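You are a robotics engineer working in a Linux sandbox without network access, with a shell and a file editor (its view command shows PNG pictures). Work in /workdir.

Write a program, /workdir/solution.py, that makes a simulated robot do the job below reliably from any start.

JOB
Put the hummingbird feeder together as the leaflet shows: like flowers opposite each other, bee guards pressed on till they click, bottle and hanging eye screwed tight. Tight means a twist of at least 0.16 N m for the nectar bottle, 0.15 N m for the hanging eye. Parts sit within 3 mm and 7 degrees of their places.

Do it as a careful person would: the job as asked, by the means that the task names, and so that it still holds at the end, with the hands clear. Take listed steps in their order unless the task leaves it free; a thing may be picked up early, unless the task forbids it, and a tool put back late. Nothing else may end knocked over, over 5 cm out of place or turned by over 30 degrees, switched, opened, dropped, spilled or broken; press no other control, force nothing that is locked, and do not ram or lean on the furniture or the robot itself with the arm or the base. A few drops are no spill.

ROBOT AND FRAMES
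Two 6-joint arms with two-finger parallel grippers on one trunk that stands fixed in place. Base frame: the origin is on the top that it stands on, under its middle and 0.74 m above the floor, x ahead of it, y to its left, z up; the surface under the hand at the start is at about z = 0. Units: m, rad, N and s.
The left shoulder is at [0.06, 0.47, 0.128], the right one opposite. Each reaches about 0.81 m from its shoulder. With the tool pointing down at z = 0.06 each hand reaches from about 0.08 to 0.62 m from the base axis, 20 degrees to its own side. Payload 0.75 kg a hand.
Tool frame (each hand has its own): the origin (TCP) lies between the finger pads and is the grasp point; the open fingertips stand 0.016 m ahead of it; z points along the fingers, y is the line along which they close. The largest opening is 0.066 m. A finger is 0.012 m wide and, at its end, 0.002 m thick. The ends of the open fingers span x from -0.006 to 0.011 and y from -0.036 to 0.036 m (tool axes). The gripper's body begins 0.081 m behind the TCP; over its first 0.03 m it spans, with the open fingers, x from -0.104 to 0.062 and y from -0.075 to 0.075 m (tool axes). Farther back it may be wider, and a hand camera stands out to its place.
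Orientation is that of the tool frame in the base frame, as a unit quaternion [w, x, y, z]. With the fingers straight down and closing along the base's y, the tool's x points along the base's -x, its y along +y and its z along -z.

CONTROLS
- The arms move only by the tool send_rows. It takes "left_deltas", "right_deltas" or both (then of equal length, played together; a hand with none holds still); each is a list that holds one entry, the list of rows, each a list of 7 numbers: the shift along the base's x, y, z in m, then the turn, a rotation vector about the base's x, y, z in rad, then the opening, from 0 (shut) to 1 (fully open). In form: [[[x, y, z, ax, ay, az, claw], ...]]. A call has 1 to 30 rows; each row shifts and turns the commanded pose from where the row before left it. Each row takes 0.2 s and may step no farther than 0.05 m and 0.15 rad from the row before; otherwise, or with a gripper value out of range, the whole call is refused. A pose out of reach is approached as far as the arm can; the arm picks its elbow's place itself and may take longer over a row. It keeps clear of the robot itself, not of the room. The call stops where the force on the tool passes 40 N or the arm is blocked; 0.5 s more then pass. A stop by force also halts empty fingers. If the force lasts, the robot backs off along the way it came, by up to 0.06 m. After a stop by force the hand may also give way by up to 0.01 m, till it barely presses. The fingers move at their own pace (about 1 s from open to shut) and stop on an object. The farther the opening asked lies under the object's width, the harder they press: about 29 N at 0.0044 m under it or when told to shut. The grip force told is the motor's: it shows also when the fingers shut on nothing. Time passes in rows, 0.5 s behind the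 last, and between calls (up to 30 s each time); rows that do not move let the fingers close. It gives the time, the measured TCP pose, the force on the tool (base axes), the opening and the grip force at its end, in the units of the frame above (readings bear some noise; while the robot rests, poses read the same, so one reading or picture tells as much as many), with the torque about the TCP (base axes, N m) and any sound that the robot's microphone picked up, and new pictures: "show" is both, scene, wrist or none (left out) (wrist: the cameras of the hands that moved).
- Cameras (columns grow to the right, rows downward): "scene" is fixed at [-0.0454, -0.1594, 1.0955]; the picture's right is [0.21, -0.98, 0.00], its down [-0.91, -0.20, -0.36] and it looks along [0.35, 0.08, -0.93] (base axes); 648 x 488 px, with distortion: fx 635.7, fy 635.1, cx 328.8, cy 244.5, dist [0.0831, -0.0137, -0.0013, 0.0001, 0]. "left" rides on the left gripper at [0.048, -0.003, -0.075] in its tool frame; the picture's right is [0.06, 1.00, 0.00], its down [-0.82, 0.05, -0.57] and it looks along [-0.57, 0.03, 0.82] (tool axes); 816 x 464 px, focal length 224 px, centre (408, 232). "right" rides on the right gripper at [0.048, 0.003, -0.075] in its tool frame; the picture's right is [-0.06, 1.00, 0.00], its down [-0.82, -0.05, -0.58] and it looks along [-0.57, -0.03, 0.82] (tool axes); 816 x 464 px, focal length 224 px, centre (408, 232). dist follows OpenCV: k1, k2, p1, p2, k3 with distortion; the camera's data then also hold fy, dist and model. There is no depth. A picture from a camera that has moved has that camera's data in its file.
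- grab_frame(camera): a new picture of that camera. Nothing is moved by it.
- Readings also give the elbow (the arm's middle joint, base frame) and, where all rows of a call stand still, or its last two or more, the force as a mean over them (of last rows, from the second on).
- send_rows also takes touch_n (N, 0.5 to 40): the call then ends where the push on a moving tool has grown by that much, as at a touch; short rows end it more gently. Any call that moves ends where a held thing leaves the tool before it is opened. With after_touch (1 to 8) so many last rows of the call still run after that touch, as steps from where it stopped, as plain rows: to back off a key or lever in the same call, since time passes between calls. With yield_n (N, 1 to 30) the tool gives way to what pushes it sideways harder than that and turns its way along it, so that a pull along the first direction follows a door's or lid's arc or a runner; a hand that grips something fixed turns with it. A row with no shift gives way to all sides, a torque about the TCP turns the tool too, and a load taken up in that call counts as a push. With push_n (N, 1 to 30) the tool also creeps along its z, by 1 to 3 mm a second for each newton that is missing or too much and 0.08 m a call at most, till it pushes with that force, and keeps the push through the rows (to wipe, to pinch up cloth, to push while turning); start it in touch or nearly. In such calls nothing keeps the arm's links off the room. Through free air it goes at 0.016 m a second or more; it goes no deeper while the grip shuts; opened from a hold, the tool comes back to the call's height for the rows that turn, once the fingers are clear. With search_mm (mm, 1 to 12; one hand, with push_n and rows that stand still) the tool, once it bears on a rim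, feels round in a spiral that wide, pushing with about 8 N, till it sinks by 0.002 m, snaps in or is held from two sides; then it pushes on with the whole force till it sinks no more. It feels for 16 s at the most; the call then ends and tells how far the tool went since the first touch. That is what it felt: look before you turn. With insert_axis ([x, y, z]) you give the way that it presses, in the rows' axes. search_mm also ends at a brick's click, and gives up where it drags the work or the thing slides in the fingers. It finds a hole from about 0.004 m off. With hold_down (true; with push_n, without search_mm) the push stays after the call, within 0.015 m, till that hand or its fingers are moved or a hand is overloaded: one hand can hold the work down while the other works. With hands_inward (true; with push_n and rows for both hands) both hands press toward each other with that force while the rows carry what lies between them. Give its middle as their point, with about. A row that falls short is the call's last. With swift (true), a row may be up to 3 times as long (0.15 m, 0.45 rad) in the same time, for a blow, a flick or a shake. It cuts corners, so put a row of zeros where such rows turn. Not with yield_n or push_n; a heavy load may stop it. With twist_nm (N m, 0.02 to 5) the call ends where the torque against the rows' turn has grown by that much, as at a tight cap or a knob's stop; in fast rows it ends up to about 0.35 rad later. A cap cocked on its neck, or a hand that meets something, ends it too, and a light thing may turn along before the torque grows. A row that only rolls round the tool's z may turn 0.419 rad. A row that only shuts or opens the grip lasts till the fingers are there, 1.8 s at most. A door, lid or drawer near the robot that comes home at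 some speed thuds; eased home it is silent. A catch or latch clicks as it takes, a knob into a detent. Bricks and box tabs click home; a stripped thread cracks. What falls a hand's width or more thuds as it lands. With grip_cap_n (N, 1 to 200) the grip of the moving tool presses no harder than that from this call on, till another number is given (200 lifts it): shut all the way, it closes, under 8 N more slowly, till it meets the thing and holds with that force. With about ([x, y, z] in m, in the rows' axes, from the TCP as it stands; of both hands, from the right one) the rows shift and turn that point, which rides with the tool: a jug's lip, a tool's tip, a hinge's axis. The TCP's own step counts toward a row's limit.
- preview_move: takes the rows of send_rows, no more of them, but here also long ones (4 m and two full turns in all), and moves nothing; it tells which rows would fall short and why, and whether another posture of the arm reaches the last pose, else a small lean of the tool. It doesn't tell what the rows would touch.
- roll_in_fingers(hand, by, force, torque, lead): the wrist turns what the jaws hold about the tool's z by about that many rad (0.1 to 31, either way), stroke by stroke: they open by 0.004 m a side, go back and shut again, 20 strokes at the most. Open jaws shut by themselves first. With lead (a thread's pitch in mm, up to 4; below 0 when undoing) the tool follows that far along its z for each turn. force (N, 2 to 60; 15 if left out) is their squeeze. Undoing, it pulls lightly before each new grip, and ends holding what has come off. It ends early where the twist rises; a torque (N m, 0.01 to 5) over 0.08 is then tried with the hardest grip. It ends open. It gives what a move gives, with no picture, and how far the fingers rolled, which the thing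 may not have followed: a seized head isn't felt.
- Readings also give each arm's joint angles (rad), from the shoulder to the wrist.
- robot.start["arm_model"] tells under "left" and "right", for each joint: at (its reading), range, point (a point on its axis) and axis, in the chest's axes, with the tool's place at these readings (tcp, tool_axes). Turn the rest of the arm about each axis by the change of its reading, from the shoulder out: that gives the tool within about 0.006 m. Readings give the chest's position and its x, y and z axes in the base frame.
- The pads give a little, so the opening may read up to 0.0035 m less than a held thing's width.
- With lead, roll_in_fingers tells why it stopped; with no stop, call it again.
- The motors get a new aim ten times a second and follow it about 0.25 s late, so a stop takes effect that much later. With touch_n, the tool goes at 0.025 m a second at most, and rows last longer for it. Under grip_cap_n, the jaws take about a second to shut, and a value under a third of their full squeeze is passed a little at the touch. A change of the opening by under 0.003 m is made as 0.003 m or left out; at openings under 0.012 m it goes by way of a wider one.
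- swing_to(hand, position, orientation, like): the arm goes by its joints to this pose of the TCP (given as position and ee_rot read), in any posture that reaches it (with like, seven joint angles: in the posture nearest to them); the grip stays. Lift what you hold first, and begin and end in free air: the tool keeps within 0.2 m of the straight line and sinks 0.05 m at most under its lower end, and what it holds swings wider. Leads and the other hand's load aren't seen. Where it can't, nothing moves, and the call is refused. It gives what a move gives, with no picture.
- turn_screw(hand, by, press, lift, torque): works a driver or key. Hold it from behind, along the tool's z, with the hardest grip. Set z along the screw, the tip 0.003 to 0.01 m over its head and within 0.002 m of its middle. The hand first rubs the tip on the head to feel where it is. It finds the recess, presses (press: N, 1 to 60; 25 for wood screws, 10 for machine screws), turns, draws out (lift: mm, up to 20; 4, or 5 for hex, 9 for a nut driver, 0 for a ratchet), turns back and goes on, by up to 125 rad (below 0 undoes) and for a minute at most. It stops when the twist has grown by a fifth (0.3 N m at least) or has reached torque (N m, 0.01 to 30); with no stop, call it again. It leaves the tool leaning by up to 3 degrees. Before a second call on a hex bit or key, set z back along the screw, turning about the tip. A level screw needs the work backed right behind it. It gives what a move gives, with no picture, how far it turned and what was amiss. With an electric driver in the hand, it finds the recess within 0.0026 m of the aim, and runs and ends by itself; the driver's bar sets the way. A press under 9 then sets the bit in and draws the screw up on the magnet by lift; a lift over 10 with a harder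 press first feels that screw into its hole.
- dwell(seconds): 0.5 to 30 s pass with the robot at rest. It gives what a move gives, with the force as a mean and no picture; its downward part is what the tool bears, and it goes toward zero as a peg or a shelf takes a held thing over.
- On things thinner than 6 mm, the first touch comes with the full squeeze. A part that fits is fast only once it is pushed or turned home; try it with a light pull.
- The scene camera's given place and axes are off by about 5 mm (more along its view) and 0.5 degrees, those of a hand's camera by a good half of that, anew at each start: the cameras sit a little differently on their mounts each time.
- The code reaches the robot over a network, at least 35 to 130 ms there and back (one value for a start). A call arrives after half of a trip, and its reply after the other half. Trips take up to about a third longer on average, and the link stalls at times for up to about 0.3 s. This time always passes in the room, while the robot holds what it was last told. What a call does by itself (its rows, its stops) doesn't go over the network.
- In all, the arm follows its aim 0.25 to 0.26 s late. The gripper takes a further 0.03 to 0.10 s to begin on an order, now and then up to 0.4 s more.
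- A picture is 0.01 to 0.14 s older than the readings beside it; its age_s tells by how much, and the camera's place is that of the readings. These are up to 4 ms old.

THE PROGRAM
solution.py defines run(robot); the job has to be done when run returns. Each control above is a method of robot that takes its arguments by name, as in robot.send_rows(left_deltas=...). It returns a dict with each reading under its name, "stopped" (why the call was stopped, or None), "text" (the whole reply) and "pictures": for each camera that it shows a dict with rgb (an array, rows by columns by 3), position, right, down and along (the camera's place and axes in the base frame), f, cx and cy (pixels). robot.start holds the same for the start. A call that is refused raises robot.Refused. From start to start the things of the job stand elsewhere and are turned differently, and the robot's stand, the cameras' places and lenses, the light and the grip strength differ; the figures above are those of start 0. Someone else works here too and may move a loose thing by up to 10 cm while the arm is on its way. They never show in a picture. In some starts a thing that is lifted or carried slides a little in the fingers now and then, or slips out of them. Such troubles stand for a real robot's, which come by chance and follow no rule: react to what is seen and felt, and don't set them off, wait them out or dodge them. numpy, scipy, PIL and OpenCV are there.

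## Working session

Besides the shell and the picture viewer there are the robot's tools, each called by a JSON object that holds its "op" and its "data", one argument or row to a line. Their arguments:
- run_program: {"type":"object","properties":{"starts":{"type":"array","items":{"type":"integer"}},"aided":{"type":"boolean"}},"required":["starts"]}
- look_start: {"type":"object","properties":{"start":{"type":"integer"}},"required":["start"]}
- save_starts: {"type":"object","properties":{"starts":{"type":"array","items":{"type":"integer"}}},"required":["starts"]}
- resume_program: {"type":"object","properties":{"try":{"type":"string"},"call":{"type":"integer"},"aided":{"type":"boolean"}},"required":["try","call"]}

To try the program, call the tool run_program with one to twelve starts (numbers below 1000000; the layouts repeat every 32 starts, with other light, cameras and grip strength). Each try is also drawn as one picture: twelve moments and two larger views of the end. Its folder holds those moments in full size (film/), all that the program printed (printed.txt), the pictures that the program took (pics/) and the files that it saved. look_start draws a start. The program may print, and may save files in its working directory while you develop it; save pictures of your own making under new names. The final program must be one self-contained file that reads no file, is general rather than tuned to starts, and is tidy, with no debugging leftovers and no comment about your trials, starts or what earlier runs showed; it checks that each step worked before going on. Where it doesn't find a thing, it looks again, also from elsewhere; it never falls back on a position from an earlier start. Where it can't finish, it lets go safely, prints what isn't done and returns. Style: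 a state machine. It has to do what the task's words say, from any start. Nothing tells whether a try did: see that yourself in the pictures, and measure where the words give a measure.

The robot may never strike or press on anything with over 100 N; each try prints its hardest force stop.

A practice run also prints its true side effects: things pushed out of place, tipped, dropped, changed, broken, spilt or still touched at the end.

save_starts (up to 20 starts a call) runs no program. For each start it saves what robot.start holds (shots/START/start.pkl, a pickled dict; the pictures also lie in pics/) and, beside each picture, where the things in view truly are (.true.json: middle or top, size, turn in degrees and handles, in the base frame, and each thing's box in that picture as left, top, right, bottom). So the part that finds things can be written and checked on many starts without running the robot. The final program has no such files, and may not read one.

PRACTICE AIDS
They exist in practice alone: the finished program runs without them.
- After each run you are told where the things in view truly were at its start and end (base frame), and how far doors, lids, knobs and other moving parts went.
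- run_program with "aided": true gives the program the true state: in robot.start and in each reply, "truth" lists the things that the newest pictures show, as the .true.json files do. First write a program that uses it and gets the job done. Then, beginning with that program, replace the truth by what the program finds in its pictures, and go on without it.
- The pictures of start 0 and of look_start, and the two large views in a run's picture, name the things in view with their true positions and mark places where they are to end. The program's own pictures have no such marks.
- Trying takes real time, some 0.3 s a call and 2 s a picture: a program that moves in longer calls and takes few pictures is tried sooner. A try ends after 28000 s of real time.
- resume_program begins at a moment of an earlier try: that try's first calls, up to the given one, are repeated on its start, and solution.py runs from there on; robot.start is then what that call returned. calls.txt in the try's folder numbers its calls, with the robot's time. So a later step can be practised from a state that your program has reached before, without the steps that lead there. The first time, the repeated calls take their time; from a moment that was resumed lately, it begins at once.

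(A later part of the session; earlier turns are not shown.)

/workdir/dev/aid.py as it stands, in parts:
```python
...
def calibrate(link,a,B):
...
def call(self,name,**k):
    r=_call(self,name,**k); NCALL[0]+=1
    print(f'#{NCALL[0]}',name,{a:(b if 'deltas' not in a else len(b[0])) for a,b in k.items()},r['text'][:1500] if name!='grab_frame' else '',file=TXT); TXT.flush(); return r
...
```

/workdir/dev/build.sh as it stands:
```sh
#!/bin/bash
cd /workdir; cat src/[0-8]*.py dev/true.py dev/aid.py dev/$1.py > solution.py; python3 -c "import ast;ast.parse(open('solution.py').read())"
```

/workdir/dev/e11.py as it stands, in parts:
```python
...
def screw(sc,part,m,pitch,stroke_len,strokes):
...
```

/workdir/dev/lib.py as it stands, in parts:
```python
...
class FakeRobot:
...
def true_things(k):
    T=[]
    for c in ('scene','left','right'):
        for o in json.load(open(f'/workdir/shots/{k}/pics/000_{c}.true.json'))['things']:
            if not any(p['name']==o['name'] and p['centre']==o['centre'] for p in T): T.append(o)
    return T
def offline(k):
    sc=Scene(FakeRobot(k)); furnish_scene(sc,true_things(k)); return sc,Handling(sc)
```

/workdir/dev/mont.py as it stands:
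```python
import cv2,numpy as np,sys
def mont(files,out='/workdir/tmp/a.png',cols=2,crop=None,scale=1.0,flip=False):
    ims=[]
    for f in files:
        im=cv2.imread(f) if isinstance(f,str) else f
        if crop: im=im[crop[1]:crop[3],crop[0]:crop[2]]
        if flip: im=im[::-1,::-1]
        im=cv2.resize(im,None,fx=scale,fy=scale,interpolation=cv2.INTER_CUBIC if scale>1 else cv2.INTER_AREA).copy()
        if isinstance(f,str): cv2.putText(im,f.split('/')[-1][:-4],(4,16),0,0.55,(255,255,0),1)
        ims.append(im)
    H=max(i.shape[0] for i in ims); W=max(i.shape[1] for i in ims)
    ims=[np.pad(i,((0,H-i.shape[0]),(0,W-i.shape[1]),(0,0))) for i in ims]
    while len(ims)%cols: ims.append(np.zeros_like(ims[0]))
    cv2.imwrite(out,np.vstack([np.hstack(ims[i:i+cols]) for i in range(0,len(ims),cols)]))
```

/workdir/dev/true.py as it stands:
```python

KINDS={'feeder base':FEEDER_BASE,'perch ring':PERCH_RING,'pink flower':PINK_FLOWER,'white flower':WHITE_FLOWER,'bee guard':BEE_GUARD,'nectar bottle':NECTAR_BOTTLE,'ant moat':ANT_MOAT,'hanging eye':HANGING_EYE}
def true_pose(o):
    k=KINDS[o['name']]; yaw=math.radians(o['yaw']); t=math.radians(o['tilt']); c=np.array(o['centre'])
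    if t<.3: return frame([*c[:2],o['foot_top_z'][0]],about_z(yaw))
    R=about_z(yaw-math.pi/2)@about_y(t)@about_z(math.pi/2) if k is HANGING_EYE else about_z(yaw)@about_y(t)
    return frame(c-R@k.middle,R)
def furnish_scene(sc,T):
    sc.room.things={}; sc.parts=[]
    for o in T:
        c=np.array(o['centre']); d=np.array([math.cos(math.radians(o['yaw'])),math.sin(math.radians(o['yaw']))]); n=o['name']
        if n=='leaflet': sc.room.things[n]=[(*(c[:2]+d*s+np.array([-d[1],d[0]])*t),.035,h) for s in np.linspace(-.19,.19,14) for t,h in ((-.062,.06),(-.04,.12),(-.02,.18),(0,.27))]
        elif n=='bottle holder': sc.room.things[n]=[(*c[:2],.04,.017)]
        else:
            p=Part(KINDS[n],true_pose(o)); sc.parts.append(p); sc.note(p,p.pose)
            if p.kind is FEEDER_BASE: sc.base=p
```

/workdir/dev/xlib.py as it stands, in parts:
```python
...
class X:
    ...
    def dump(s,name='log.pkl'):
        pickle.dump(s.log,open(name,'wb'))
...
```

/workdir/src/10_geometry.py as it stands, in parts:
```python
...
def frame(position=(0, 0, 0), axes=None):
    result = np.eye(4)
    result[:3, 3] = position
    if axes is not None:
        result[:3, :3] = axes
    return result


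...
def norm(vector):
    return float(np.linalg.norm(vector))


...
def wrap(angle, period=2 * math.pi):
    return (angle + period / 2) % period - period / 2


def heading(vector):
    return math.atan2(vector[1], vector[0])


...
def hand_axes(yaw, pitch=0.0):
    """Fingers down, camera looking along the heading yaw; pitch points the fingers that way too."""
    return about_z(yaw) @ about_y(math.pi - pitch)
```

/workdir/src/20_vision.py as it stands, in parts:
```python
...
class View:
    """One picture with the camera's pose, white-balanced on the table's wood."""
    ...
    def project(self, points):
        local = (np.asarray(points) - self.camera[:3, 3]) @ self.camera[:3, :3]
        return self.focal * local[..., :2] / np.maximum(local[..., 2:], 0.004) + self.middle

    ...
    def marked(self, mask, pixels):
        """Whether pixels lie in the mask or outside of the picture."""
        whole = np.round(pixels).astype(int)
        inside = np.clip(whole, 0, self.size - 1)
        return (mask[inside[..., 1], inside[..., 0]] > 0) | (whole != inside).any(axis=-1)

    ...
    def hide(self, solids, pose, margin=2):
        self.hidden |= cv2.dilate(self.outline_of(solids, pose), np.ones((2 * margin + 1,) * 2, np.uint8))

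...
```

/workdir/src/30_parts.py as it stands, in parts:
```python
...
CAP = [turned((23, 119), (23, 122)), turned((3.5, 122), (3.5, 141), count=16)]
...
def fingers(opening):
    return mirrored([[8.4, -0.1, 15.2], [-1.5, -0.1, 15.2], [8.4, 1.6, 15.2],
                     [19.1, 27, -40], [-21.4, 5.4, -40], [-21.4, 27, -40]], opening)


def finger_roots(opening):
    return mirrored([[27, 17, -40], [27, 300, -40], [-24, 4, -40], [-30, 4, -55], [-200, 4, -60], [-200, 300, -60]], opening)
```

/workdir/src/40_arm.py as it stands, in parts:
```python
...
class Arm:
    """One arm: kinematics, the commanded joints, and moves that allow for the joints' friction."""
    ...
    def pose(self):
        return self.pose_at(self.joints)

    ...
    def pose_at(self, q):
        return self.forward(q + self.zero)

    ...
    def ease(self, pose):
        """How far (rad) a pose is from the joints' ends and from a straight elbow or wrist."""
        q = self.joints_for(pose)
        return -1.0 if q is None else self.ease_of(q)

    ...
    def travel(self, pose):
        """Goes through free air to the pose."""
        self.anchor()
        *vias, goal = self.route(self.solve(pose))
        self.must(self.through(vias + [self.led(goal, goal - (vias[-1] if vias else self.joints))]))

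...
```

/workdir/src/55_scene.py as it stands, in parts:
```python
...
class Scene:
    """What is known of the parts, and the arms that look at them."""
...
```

```bash
cd /workdir
df -h . | tail -1; du -sh runs; cd dev; cat > c1.py <<'E'
from lib import *
sc,h=offline(3); print([o for o in true_things(3) if 'bottle' in o['name']])
LOOKOUTS=[(0.16,-0.22,170),(0.25,-0.41,-70),(0.43,-0.36,0),(0.39,-0.13,0),(0.22,-0.07,70),(0.27,-0.27,0)]
G=np.stack(np.meshgrid(np.arange(0,.66,.01),np.arange(.56,-.57,-.01),[.005],indexing='ij'),-1)[:,:,0]; N=np.zeros(G.shape[:2])
for a in sc.arms:
    for x,y,yaw in LOOKOUTS:
        P=frame([x,y*a.sense,.22],hand_axes(math.radians(yaw)*a.sense)); print(a.side,round(a.ease(P),2),end=' ')
        v=View(dict(rgb=np.zeros((464,816,3)),f=224,cx=408,cy=232),P@a.seat); v.hide(fingers(.066)+finger_roots(.066),P,12)
        u=v.project(G); N+=~v.marked(v.hidden,u)&(np.linalg.norm(G[...,:2]-v.camera[:2,3],axis=-1)<.3)&(u[...,1]>12)
print()
for r in N[::-3]: print(''.join(str(int(n)) for n in r[::2]))
E
python3 c1.py
```

```text
/dev/vda        252G  2.2G   79G   3% /
644M	runs
[{'name': 'nectar bottle', 'centre': [0.368, -0.287, 0.076], 'size': [0.058, 0.058, 0.141], 'yaw': -78.0, 'tilt': 0, 'foot_top_z': [0.005, 0.146], 'box': [369, 141, 394, 188]}, {'name': 'bottle holder', 'centre': [0.368, -0.287, 0.009], 'size': [0.08, 0.08, 0.017], 'yaw': -78.0, 'tilt': 0, 'foot_top_z': [0.0, 0.017], 'box': [365, 179, 394, 198]}]
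left 0.56 left 0.51 left 0.52 left 0.38 left 0.47 left 0.57 right 0.56 right 0.51 right 0.52 right 0.38 right 0.47 right 0.57 
000011111111111110000000000000000000000011111111111110000
000011111111111111111111111101111111111111111111111110000
000001111111111111111111111101111111111110111111111100000
000000111111111011111111111000111111111110111111111000000
000000112222211001111112110000111211111100112222211000000
110000112333332222333333110000011333333122333333211000011
111111113443333333444444420000024444444333333444221111111
111111123444444544443444422222224444344445444444321111111
211111123344444344434445532222235544444443444443331111122
222111133344444344434455542222255554434443444433331111222
223322133334443334434555554444455555434433344433331233322
122222233333332222335555556565655555533222233333332222221
122222233333332222323333445666544333323222233333332222222
222222222222211111234444455666554444442111112222222222222
222222222222322222234444455666554444432222223322222222222
112223333333222222234444455666554444432222222333333322211
112333333333111111111222233444332222111111111333333333211
001222222221111111111122233444332222111111111122222222100
001222222221111111111111112222211111111111111122222222100
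011222222211001111111111122222221111111111100112222222110
111122222100001111111111222222222111111111100001222221111
111112111100001111111112222222222211111111100001111211111
```

```bash
cd /workdir; cat > dev/e12.py <<'E'

LOOKOUTS=[(0.25,-0.41,-70),(0.43,-0.36,0),(0.27,-0.27,0),(0.39,-0.13,0),(0.22,-0.07,70),(0.16,-0.22,170)]
def run(robot):
    D=[]; _look=Arm.look; seen={}
    def look(a):
        r=a.link.call("grab_frame",camera=a.side); p=r["pictures"][a.side]
        D.append(dict(side=a.side,q=a.joints,w=a.width,png=cv2.imencode('.png',np.asarray(p['rgb'],np.uint8))[1],f=p['f'],cx=p['cx'],cy=p['cy'],truth=r['truth']))
        v=View(p,a.pose@a.seat); v.hide(fingers(a.width)+finger_roots(a.width),a.pose,3); return v
    Arm.look=look
    sc=Scene(robot); sc.room.things['leaflet']=[(.58,y,.06,.27) for y in np.arange(-.3,.31,.05)]; seats={a.side:a.seat for a in sc.arms}
    for a in sc.arms: a.travel(a.home)
    for a in sc.arms:
        for x,y,yaw in LOOKOUTS: a.travel(frame([x,y*a.sense,.22],hand_axes(math.radians(yaw)*a.sense))); a.look()
        a.travel(a.home)
    T=[]
    for d in D:
        for o in d['truth']:
            if not any(p['name']==o['name'] and norm(np.array(p['centre'])-o['centre'])<.004 for p in T): T.append(o)
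    furnish_scene(sc,T); B0=sc.base.pose
    for a in sc.arms:
        B=calibrate(sc.link,a,B0); d=wrap(heading(B0[:3,3]-a.shoulder)-heading(B[:3,3]-a.shoulder)); a.zero=a.zero+[a.sense*d,0,0,0,0,0]
    pickle.dump(dict(D=D,T=T,seats0=seats,cal={a.side:(a.zero,a.seat) for a in sc.arms}),open('survey.pkl','wb'))
E
dev/build.sh e12
```

```text
(no output)
```

{"op": "run_program", "data": {
  "starts": [9,14,28,35,33,37,42,47,50,56],
  "aided": true
}}

```text
start 9: the program ran to its end; ended at 111 s after 64 calls; force stops 0; side effects: none; picture: runs/017_start9/film.png
truly, at the start (base frame, m): feeder base middle [0.214, -0.017, 0.028], turned -103.0 degrees; perch ring middle [0.312, 0.245, 0.006], turned -77.0 degrees; white flower middle [0.573, -0.254, 0.006], turned -49.0 degrees; pink flower middle [0.273, -0.401, 0.006], turned 13.0 degrees; white flower middle [0.226, -0.292, 0.006], turned -110.0 degrees; pink flower middle [0.181, -0.208, 0.006], turned 174.0 degrees; ant moat middle [0.443, -0.289, 0.009], turned -85.0 degrees; bee guard middle [0.455, 0.087, 0.007], turned -90.0 degrees; bee guard middle [0.349, -0.017, 0.007], turned -93.0 degrees; bee guard middle [0.373, -0.389, 0.007], turned 60.0 degrees; bee guard middle [0.227, -0.362, 0.007], turned -12.0 degrees; nectar bottle middle [0.429, -0.119, 0.029], turned -31.0 degrees; hanging eye middle [0.348, 0.047, 0.008], turned 171.0 degrees; bottle holder middle [0.435, -0.19, 0.009], turned -90.0 degrees
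truly, at the end (base frame, m): feeder base middle [0.214, -0.017, 0.028], turned -103.0 degrees; perch ring middle [0.312, 0.245, 0.006], turned -77.0 degrees; white flower middle [0.573, -0.254, 0.006], turned -49.0 degrees; pink flower middle [0.273, -0.401, 0.006], turned 13.0 degrees; white flower middle [0.226, -0.292, 0.006], turned -110.0 degrees; pink flower middle [0.181, -0.208, 0.006], turned 174.0 degrees; ant moat middle [0.443, -0.289, 0.009], turned -85.0 degrees; bee guard middle [0.455, 0.087, 0.007], turned -90.0 degrees; bee guard middle [0.349, -0.017, 0.007], turned -93.0 degrees; bee guard middle [0.373, -0.389, 0.007], turned 60.0 degrees; bee guard middle [0.227, -0.362, 0.007], turned -12.0 degrees; nectar bottle middle [0.429, -0.119, 0.029], turned -31.0 degrees; hanging eye middle [0.348, 0.047, 0.008], turned 171.0 degrees; bottle holder middle [0.435, -0.19, 0.009], turned -90.0 degrees

start 14: the program ran to its end; ended at 108 s after 64 calls; force stops 0; side effects: none; picture: runs/017_start14/film.png
truly, at the start (base frame, m): feeder base middle [0.33, 0.065, 0.028], turned -2.0 degrees; perch ring middle [0.329, 0.309, 0.006], turned -22.0 degrees; white flower middle [0.17, 0.038, 0.006], turned -27.0 degrees; pink flower middle [0.123, -0.262, 0.006], turned 129.0 degrees; white flower middle [0.229, -0.072, 0.006], turned 1.0 degrees; pink flower middle [0.243, -0.192, 0.006], turned 26.0 degrees; ant moat middle [0.514, -0.302, 0.009], turned 101.0 degrees; bee guard middle [0.434, -0.302, 0.007], turned -172.0 degrees; bee guard middle [0.158, -0.162, 0.007], turned -145.0 degrees; bee guard middle [0.111, -0.203, 0.007], turned -115.0 degrees; bee guard middle [0.571, -0.349, 0.007], turned -86.0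 degrees; nectar bottle middle [0.383, -0.469, 0.029], turned 76.0 degrees; hanging eye middle [0.452, -0.045, 0.008], turned 159.0 degrees; leaflet middle [0.619, 0.0, 0.133], turned -90.0 degrees; bottle holder middle [0.435, -0.19, 0.009], turned -90.0 degrees
truly, at the end (base frame, m): feeder base middle [0.33, 0.065, 0.028], turned -2.0 degrees; perch ring middle [0.329, 0.309, 0.006], turned -22.0 degrees; white flower middle [0.17, 0.038, 0.006], turned -27.0 degrees; pink flower middle [0.123, -0.262, 0.006], turned 129.0 degrees; white flower middle [0.229, -0.072, 0.006], turned 1.0 degrees; pink flower middle [0.243, -0.192, 0.006], turned 26.0 degrees; ant moat middle [0.514, -0.302, 0.009], turned 101.0 degrees; bee guard middle [0.434, -0.302, 0.007], turned -172.0 degrees; bee guard middle [0.158, -0.162, 0.007], turned -145.0 degrees; bee guard middle [0.111, -0.203, 0.007], turned -115.0 degrees; bee guard middle [0.571, -0.349, 0.007], turned -86.0 degrees; nectar bottle middle [0.383, -0.469, 0.029], turned 76.0 degrees; hanging eye middle [0.452, -0.045, 0.008], turned 159.0 degrees; bottle holder middle [0.435, -0.19, 0.009], turned -90.0 degrees

start 28: the program ran to its end; ended at 110 s after 64 calls; force stops 0; side effects: none; picture: runs/017_start28/film.png
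truly, at the start (base frame, m): feeder base middle [0.285, -0.036, 0.028], turned -75.0 degrees; perch ring middle [0.287, 0.302, 0.006], turned -119.0 degrees; white flower middle [0.279, -0.171, 0.006], turned 62.0 degrees; pink flower middle [0.094, -0.238, 0.006], turned 85.0 degrees; white flower middle [0.172, -0.27, 0.006], turned -61.0 degrees; pink flower middle [0.117, -0.024, 0.006], turned -135.0 degrees; ant moat middle [0.35, -0.448, 0.009], turned 28.0 degrees; bee guard middle [0.285, -0.246, 0.007], turned 133.0 degrees; bee guard middle [0.205, -0.216, 0.007], turned 154.0 degrees; bee guard middle [0.026, -0.244, 0.007], turned 122.0 degrees; bee guard middle [0.413, -0.352, 0.007], turned -2.0 degrees; nectar bottle middle [0.513, -0.407, 0.029], turned -137.0 degrees; hanging eye middle [0.427, 0.028, 0.008], turned -33.0 degrees; bottle holder middle [0.385, -0.24, 0.009], turned -90.0 degrees
truly, at the end (base frame, m): feeder base middle [0.285, -0.036, 0.028], turned -75.0 degrees; perch ring middle [0.287, 0.302, 0.006], turned -119.0 degrees; white flower middle [0.279, -0.171, 0.006], turned 62.0 degrees; pink flower middle [0.094, -0.238, 0.006], turned 85.0 degrees; white flower middle [0.172, -0.27, 0.006], turned -61.0 degrees; pink flower middle [0.117, -0.024, 0.006], turned -135.0 degrees; ant moat middle [0.35, -0.448, 0.009], turned 28.0 degrees; bee guard middle [0.285, -0.246, 0.007], turned 133.0 degrees; bee guard middle [0.205, -0.216, 0.007], turned 154.0 degrees; bee guard middle [0.026, -0.244, 0.007], turned 122.0 degrees; bee guard middle [0.413, -0.352, 0.007], turned -2.0 degrees; nectar bottle middle [0.513, -0.407, 0.029], turned -137.0 degrees; hanging eye middle [0.427, 0.028, 0.008], turned -33.0 degrees;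 bottle holder middle [0.385, -0.24, 0.009], turned -90.0 degrees

start 35: the program ran to its end; ended at 109 s after 64 calls; force stops 0; side effects: none; picture: runs/017_start35/film.png
truly, at the start (base frame, m): feeder base middle [0.262, -0.038, 0.028], turned 84.0 degrees; perch ring middle [0.123, 0.201, 0.006], turned -166.0 degrees; white flower middle [0.159, -0.228, 0.006], turned -76.0 degrees; pink flower middle [0.344, -0.382, 0.006], turned -97.0 degrees; white flower middle [0.246, -0.253, 0.006], turned 80.0 degrees; pink flower middle [0.251, -0.425, 0.006], turned -172.0 degrees; ant moat middle [0.423, -0.421, 0.009], turned -88.0 degrees; bee guard middle [0.008, -0.261, 0.007], turned -98.0 degrees; bee guard middle [-0.004, -0.211, 0.007], turned -33.0 degrees; bee guard middle [0.245, -0.482, 0.007], turned 123.0 degrees; bee guard middle [0.374, -0.138, 0.007], turned 55.0 degrees; nectar bottle middle [0.368, -0.287, 0.076], turned -78.0 degrees; hanging eye middle [0.34, 0.158, 0.008], turned 52.0 degrees; bottle holder middle [0.368, -0.287, 0.009], turned -78.0 degrees
truly, at the end (base frame, m): feeder base middle [0.262, -0.038, 0.028], turned 84.0 degrees; perch ring middle [0.123, 0.201, 0.006], turned -166.0 degrees; white flower middle [0.159, -0.228, 0.006], turned -76.0 degrees; pink flower middle [0.344, -0.382, 0.006], turned -97.0 degrees; white flower middle [0.246, -0.253, 0.006], turned 80.0 degrees; pink flower middle [0.251, -0.425, 0.006], turned -172.0 degrees; ant moat middle [0.423, -0.421, 0.009], turned -88.0 degrees; bee guard middle [0.008, -0.261, 0.007], turned -98.0 degrees; bee guard middle [-0.004, -0.211, 0.007], turned -33.0 degrees; bee guard middle [0.245, -0.482, 0.007], turned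 123.0 degrees; nectar bottle middle [0.368, -0.287, 0.076], turned -78.0 degrees; hanging eye middle [0.34, 0.158, 0.008], turned 52.0 degrees; bottle holder middle [0.368, -0.287, 0.009], turned -78.0 degrees

start 33: the program ran to its end; ended at 110 s after 64 calls; force stops 0; side effects: none; picture: runs/017_start33/film.png
truly, at the start (base frame, m): feeder base middle [0.32, 0.0, 0.028], turned -90.0 degrees; perch ring middle [0.279, 0.307, 0.006], turned 16.0 degrees; white flower middle [0.189, 0.063, 0.006], turned -92.0 degrees; pink flower middle [0.434, -0.003, 0.006], turned -87.0 degrees; white flower middle [0.289, -0.239, 0.006], turned -82.0 degrees; pink flower middle [0.462, -0.368, 0.006], turned 122.0 degrees; ant moat middle [0.391, -0.326, 0.009], turned 92.0 degrees; bee guard middle [0.463, -0.283, 0.007], turned 41.0 degrees; bee guard middle [0.425, -0.055, 0.007], turned -99.0 degrees; bee guard middle [0.164, -0.135, 0.007], turned -56.0 degrees; bee guard middle [0.177, -0.055, 0.007], turned -160.0 degrees; nectar bottle middle [0.155, -0.335, 0.029], turned 155.0 degrees; hanging eye middle [0.346, -0.113, 0.008], turned -90.0 degrees; leaflet middle [0.625, -0.019, 0.133], turned -90.0 degrees; bottle holder middle [0.435, -0.19, 0.009], turned -90.0 degrees
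truly, at the end (base frame, m): feeder base middle [0.32, 0.0, 0.028], turned -90.0 degrees; perch ring middle [0.279, 0.307, 0.006], turned 16.0 degrees; white flower middle [0.189, 0.063, 0.006], turned -92.0 degrees; pink flower middle [0.434, -0.003, 0.006], turned -87.0 degrees; white flower middle [0.289, -0.239, 0.006], turned -82.0 degrees; pink flower middle [0.462, -0.368, 0.006], turned 122.0 degrees; ant moat middle [0.391, -0.326, 0.009], turned 92.0 degrees; bee guard middle [0.463, -0.283, 0.007], turned 41.0 degrees; bee guard middle [0.425, -0.055, 0.007], turned -99.0 degrees; bee guard middle [0.164, -0.135, 0.007], turned -56.0 degrees; bee guard middle [0.177, -0.055, 0.007], turned -160.0 degrees; nectar bottle middle [0.155, -0.335, 0.029], turned 155.0 degrees; hanging eye middle [0.346, -0.113, 0.008], turned -90.0 degrees; bottle holder middle [0.435, -0.19, 0.009], turned -90.0 degrees

start 37: the program ran to its end; ended at 108 s after 64 calls; force stops 0; side effects: none; picture: runs/017_start37/film.png
truly, at the start (base frame, m): feeder base middle [0.312, 0.07, 0.028], turned -89.0 degrees; perch ring middle [0.36, 0.307, 0.006], turned -23.0 degrees; pink flower middle [0.146, -0.084, 0.006], turned 121.0 degrees; white flower middle [0.409, -0.053, 0.006], turned 84.0 degrees; pink flower middle [0.199, -0.196, 0.006], turned -92.0 degrees; ant moat middle [0.391, -0.383, 0.009], turned 145.0 degrees; bee guard middle [0.252, -0.035, 0.007], turned -17.0 degrees; bee guard middle [0.383, -0.287, 0.007], turned -37.0 degrees; bee guard middle [0.513, -0.224, 0.007], turned -16.0 degrees; bee guard middle [0.325, -0.04, 0.007], turned 34.0 degrees; nectar bottle middle [0.277, -0.1, 0.029], turned -180.0 degrees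; hanging eye middle [0.45, 0.047, 0.008], turned 139.0 degrees; bottle holder middle [0.435, -0.14, 0.009], turned -90.0 degrees; leaflet middle [0.631, 0.031, 0.133], turned -89.0 degrees
truly, at the end (base frame, m): feeder base middle [0.312, 0.07, 0.028], turned -89.0 degrees; perch ring middle [0.36, 0.307, 0.006], turned -23.0 degrees; pink flower middle [0.146, -0.084, 0.006], turned 121.0 degrees; white flower middle [0.409, -0.053, 0.006], turned 84.0 degrees; pink flower middle [0.199, -0.196, 0.006], turned -92.0 degrees; ant moat middle [0.391, -0.383, 0.009], turned 145.0 degrees; bee guard middle [0.252, -0.035, 0.007], turned -17.0 degrees; bee guard middle [0.383, -0.287, 0.007], turned -37.0 degrees; bee guard middle [0.513, -0.224, 0.007], turned -16.0 degrees; bee guard middle [0.325, -0.04, 0.007], turned 34.0 degrees; nectar bottle middle [0.277, -0.1, 0.029], turned -180.0 degrees; hanging eye middle [0.45, 0.047, 0.008], turned 139.0 degrees

start 42: the program ran to its end; ended at 113 s after 64 calls; force stops 0; side effects: none; picture: runs/017_start42/film.png
truly, at the start (base frame, m): feeder base middle [0.327, 0.033, 0.028], turned -85.0 degrees; perch ring middle [0.294, 0.301, 0.006], turned -5.0 degrees; white flower middle [0.127, -0.115, 0.006], turned -28.0 degrees; pink flower middle [0.479, 0.01, 0.006], turned 76.0 degrees; white flower middle [0.148, -0.248, 0.006], turned 57.0 degrees; pink flower middle [0.215, -0.101, 0.006], turned 85.0 degrees; ant moat middle [0.575, -0.279, 0.009], turned -132.0 degrees; bee guard middle [0.23, -0.188, 0.007], turned -160.0 degrees; bee guard middle [0.291, -0.202, 0.007], turned 29.0 degrees; bee guard middle [0.353, -0.16, 0.007], turned 118.0 degrees; bee guard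 middle [0.3, -0.288, 0.007], turned -113.0 degrees; nectar bottle middle [0.18, 0.01, 0.029], turned -90.0 degrees; hanging eye middle [0.47, 0.335, 0.008], turned 161.0 degrees; bottle holder middle [0.435, -0.19, 0.009], turned -90.0 degrees; leaflet middle [0.623, 0.082, 0.133], turned -88.0 degrees
truly, at the end (base frame, m): feeder base middle [0.327, 0.033, 0.028], turned -85.0 degrees; perch ring middle [0.294, 0.301, 0.006], turned -5.0 degrees; pink flower middle [0.479, 0.01, 0.006], turned 76.0 degrees; white flower middle [0.148, -0.248, 0.006], turned 57.0 degrees; pink flower middle [0.215, -0.101, 0.006], turned 85.0 degrees; ant moat middle [0.575, -0.279, 0.009], turned -132.0 degrees; bee guard middle [0.23, -0.188, 0.007], turned -160.0 degrees; bee guard middle [0.291, -0.202, 0.007], turned 29.0 degrees; bee guard middle [0.353, -0.16, 0.007], turned 118.0 degrees; bee guard middle [0.3, -0.288, 0.007], turned -113.0 degrees; nectar bottle middle [0.18, 0.01, 0.029], turned -90.0 degrees; hanging eye middle [0.47, 0.335, 0.008], turned 161.0 degrees; bottle holder middle [0.435, -0.19, 0.009], turned -90.0 degrees

start 47: the program ran to its end; ended at 105 s after 64 calls; force stops 0; side effects: none; picture: runs/017_start47/film.png
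truly, at the start (base frame, m): feeder base middle [0.299, 0.103, 0.028], turned 7.0 degrees; perch ring middle [0.303, 0.342, 0.006], turned -75.0 degrees; white flower middle [0.296, -0.023, 0.006], turned -50.0 degrees; pink flower middle [0.068, -0.09, 0.006], turned -163.0 degrees; white flower middle [0.318, -0.295, 0.006], turned 169.0 degrees; pink flower middle [0.208, -0.165, 0.006], turned 135.0 degrees; ant moat middle [0.458, -0.022, 0.009], turned 178.0 degrees; bee guard middle [0.241, -0.086, 0.007], turned 99.0 degrees; bee guard middle [0.238, -0.023, 0.007], turned -129.0 degrees; bee guard middle [0.321, -0.214, 0.007], turned 165.0 degrees; bee guard middle [0.151, -0.25, 0.007], turned -30.0 degrees; nectar bottle middle [0.318, -0.422, 0.029], turned -12.0 degrees; hanging eye middle [0.473, 0.083, 0.008], turned 114.0 degrees; bottle holder middle [0.435, -0.14, 0.009], turned -90.0 degrees; leaflet middle [0.625, 0.064, 0.133], turned -93.0 degrees
truly, at the end (base frame, m): feeder base middle [0.299, 0.103, 0.028], turned 7.0 degrees; perch ring middle [0.303, 0.342, 0.006], turned -75.0 degrees; white flower middle [0.296, -0.023, 0.006], turned -50.0 degrees; pink flower middle [0.068, -0.09, 0.006], turned -163.0 degrees; white flower middle [0.318, -0.295, 0.006], turned 169.0 degrees; pink flower middle [0.208, -0.165, 0.006], turned 135.0 degrees; ant moat middle [0.458, -0.022, 0.009], turned 178.0 degrees; bee guard middle [0.241, -0.086, 0.007], turned 99.0 degrees; bee guard middle [0.238, -0.023, 0.007], turned -129.0 degrees; bee guard middle [0.321, -0.214, 0.007], turned 165.0 degrees; bee guard middle [0.151, -0.25, 0.007], turned -30.0 degrees; nectar bottle middle [0.318, -0.422, 0.029], turned -12.0 degrees; hanging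 eye middle [0.473, 0.083, 0.008], turned 114.0 degrees; bottle holder middle [0.435, -0.14, 0.009], turned -90.0 degrees

start 50: the program ran to its end; ended at 102 s after 64 calls; force stops 0; side effects: none; picture: runs/017_start50/film.png
truly, at the start (base frame, m): feeder base middle [0.292, 0.022, 0.028], turned -178.0 degrees; perch ring middle [0.244, 0.341, 0.006], turned -97.0 degrees; white flower middle [0.365, 0.147, 0.006], turned 80.0 degrees; pink flower middle [0.083, -0.127, 0.006], turned 89.0 degrees; white flower middle [0.285, -0.269, 0.006], turned 172.0 degrees; pink flower middle [0.438, -0.021, 0.006], turned 34.0 degrees; ant moat middle [0.46, -0.238, 0.009], turned -86.0 degrees; bee guard middle [0.1, 0.028, 0.007], turned -116.0 degrees; bee guard middle [0.34, -0.224, 0.007], turned -158.0 degrees; bee guard middle [0.249, -0.107, 0.007], turned -136.0 degrees; bee guard middle [0.362, -0.393, 0.007], turned -96.0 degrees; nectar bottle middle [0.11, -0.166, 0.029], turned 147.0 degrees; hanging eye middle [0.173, -0.103, 0.008], turned -1.0 degrees; leaflet middle [0.583, 0.034, 0.133], turned -90.0 degrees; bottle holder middle [0.385, -0.14, 0.009], turned -90.0 degrees
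truly, at the end (base frame, m): feeder base middle [0.292, 0.022, 0.028], turned -178.0 degrees; perch ring middle [0.244, 0.341, 0.006], turned -97.0 degrees; white flower middle [0.365, 0.147, 0.006], turned 80.0 degrees; pink flower middle [0.083, -0.127, 0.006], turned 89.0 degrees; white flower middle [0.285, -0.269, 0.006], turned 172.0 degrees; pink flower middle [0.438, -0.021, 0.006], turned 34.0 degrees; ant moat middle [0.46, -0.238, 0.009], turned -86.0 degrees; bee guard middle [0.1, 0.028, 0.007], turned -116.0 degrees; bee guard middle [0.34, -0.224, 0.007], turned -158.0 degrees; bee guard middle [0.249, -0.107, 0.007], turned -136.0 degrees; bee guard middle [0.362, -0.393, 0.007], turned -96.0 degrees; nectar bottle middle [0.11, -0.166, 0.029], turned 147.0 degrees; hanging eye middle [0.173, -0.103, 0.008], turned -1.0 degrees; bottle holder middle [0.385, -0.14, 0.009], turned -90.0 degrees

start 56: the program ran to its end; ended at 112 s after 64 calls; force stops 0; side effects: none; picture: runs/017_start56/film.png
truly, at the start (base frame, m): feeder base middle [0.213, 0.041, 0.028], turned -138.0 degrees; perch ring middle [0.312, 0.42, 0.006], turned -120.0 degrees; white flower middle [0.328, -0.219, 0.006], turned -48.0 degrees; pink flower middle [0.373, 0.156, 0.006], turned -95.0 degrees; white flower middle [0.197, -0.175, 0.006], turned -100.0 degrees; pink flower middle [0.154, -0.292, 0.006], turned 49.0 degrees; ant moat middle [0.586, -0.295, 0.009], turned -125.0 degrees; bee guard middle [0.111, -0.225, 0.007], turned -155.0 degrees; bee guard middle [0.26, -0.216, 0.007], turned 32.0 degrees; bee guard middle [0.389, -0.209, 0.007], turned -142.0 degrees; bee guard middle [0.314, -0.299, 0.007], turned 179.0 degrees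; nectar bottle middle [0.433, -0.031, 0.029], turned 22.0 degrees; hanging eye middle [0.441, 0.115, 0.008], turned 68.0 degrees; bottle holder middle [0.435, -0.14, 0.009], turned -90.0 degrees; leaflet middle [0.625, 0.058, 0.133], turned -89.0 degrees
truly, at the end (base frame, m): feeder base middle [0.213, 0.041, 0.028], turned -138.0 degrees; perch ring middle [0.312, 0.42, 0.006], turned -120.0 degrees; white flower middle [0.328, -0.219, 0.006], turned -48.0 degrees; pink flower middle [0.373, 0.156, 0.006], turned -95.0 degrees; white flower middle [0.197, -0.175, 0.006], turned -100.0 degrees; pink flower middle [0.154, -0.292, 0.006], turned 49.0 degrees; ant moat middle [0.586, -0.295, 0.009], turned -125.0 degrees; bee guard middle [0.111, -0.225, 0.007], turned -155.0 degrees; bee guard middle [0.26, -0.216, 0.007], turned 32.0 degrees; bee guard middle [0.389, -0.209, 0.007], turned -142.0 degrees; bee guard middle [0.314, -0.299, 0.007], turned 179.0 degrees; nectar bottle middle [0.433, -0.031, 0.029], turned 22.0 degrees; hanging eye middle [0.441, 0.115, 0.008], turned 68.0 degrees; bottle holder middle [0.435, -0.14, 0.009], turned -90.0 degrees
```

```bash
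cd /workdir/dev; cat > sv.py <<'E'
from lib import *
RUNS=[9,14,28,33,35,37,42,47,50,56]
def load(k,calibrated=True):
    d=pickle.load(open(f'/workdir/runs/017_start{k}/survey.pkl','rb')); sc=Scene(FakeRobot(k%32)); V=[]
    for a in sc.arms: a.zero,a.seat=d['cal'][a.side] if calibrated else (np.zeros(6),d['seats0'][a.side])
    for e in d['D']:
        a=sc.left if e['side']=='left' else sc.right; P=a.pose_at(e['q'])
        v=View(dict(rgb=cv2.imdecode(e['png'],1),f=e['f'],cx=e['cx'],cy=e['cy']),P@a.seat); v.hide(fingers(e['w'])+finger_roots(e['w']),P,3 if calibrated else 14); v.e=e; V.append(v)
    return sc,V,d['T']
if __name__=='__main__':
    ims=[]
    for k in (9,14,28,35,47,56):
        sc,V,T=load(k); v=V[9]; ims.append(np.clip(v.rgb,0,255).astype(np.uint8)[:300,:,::-1])
    mont(ims,cols=2)
E
python3 sv.py
```

```text
(no output)
```

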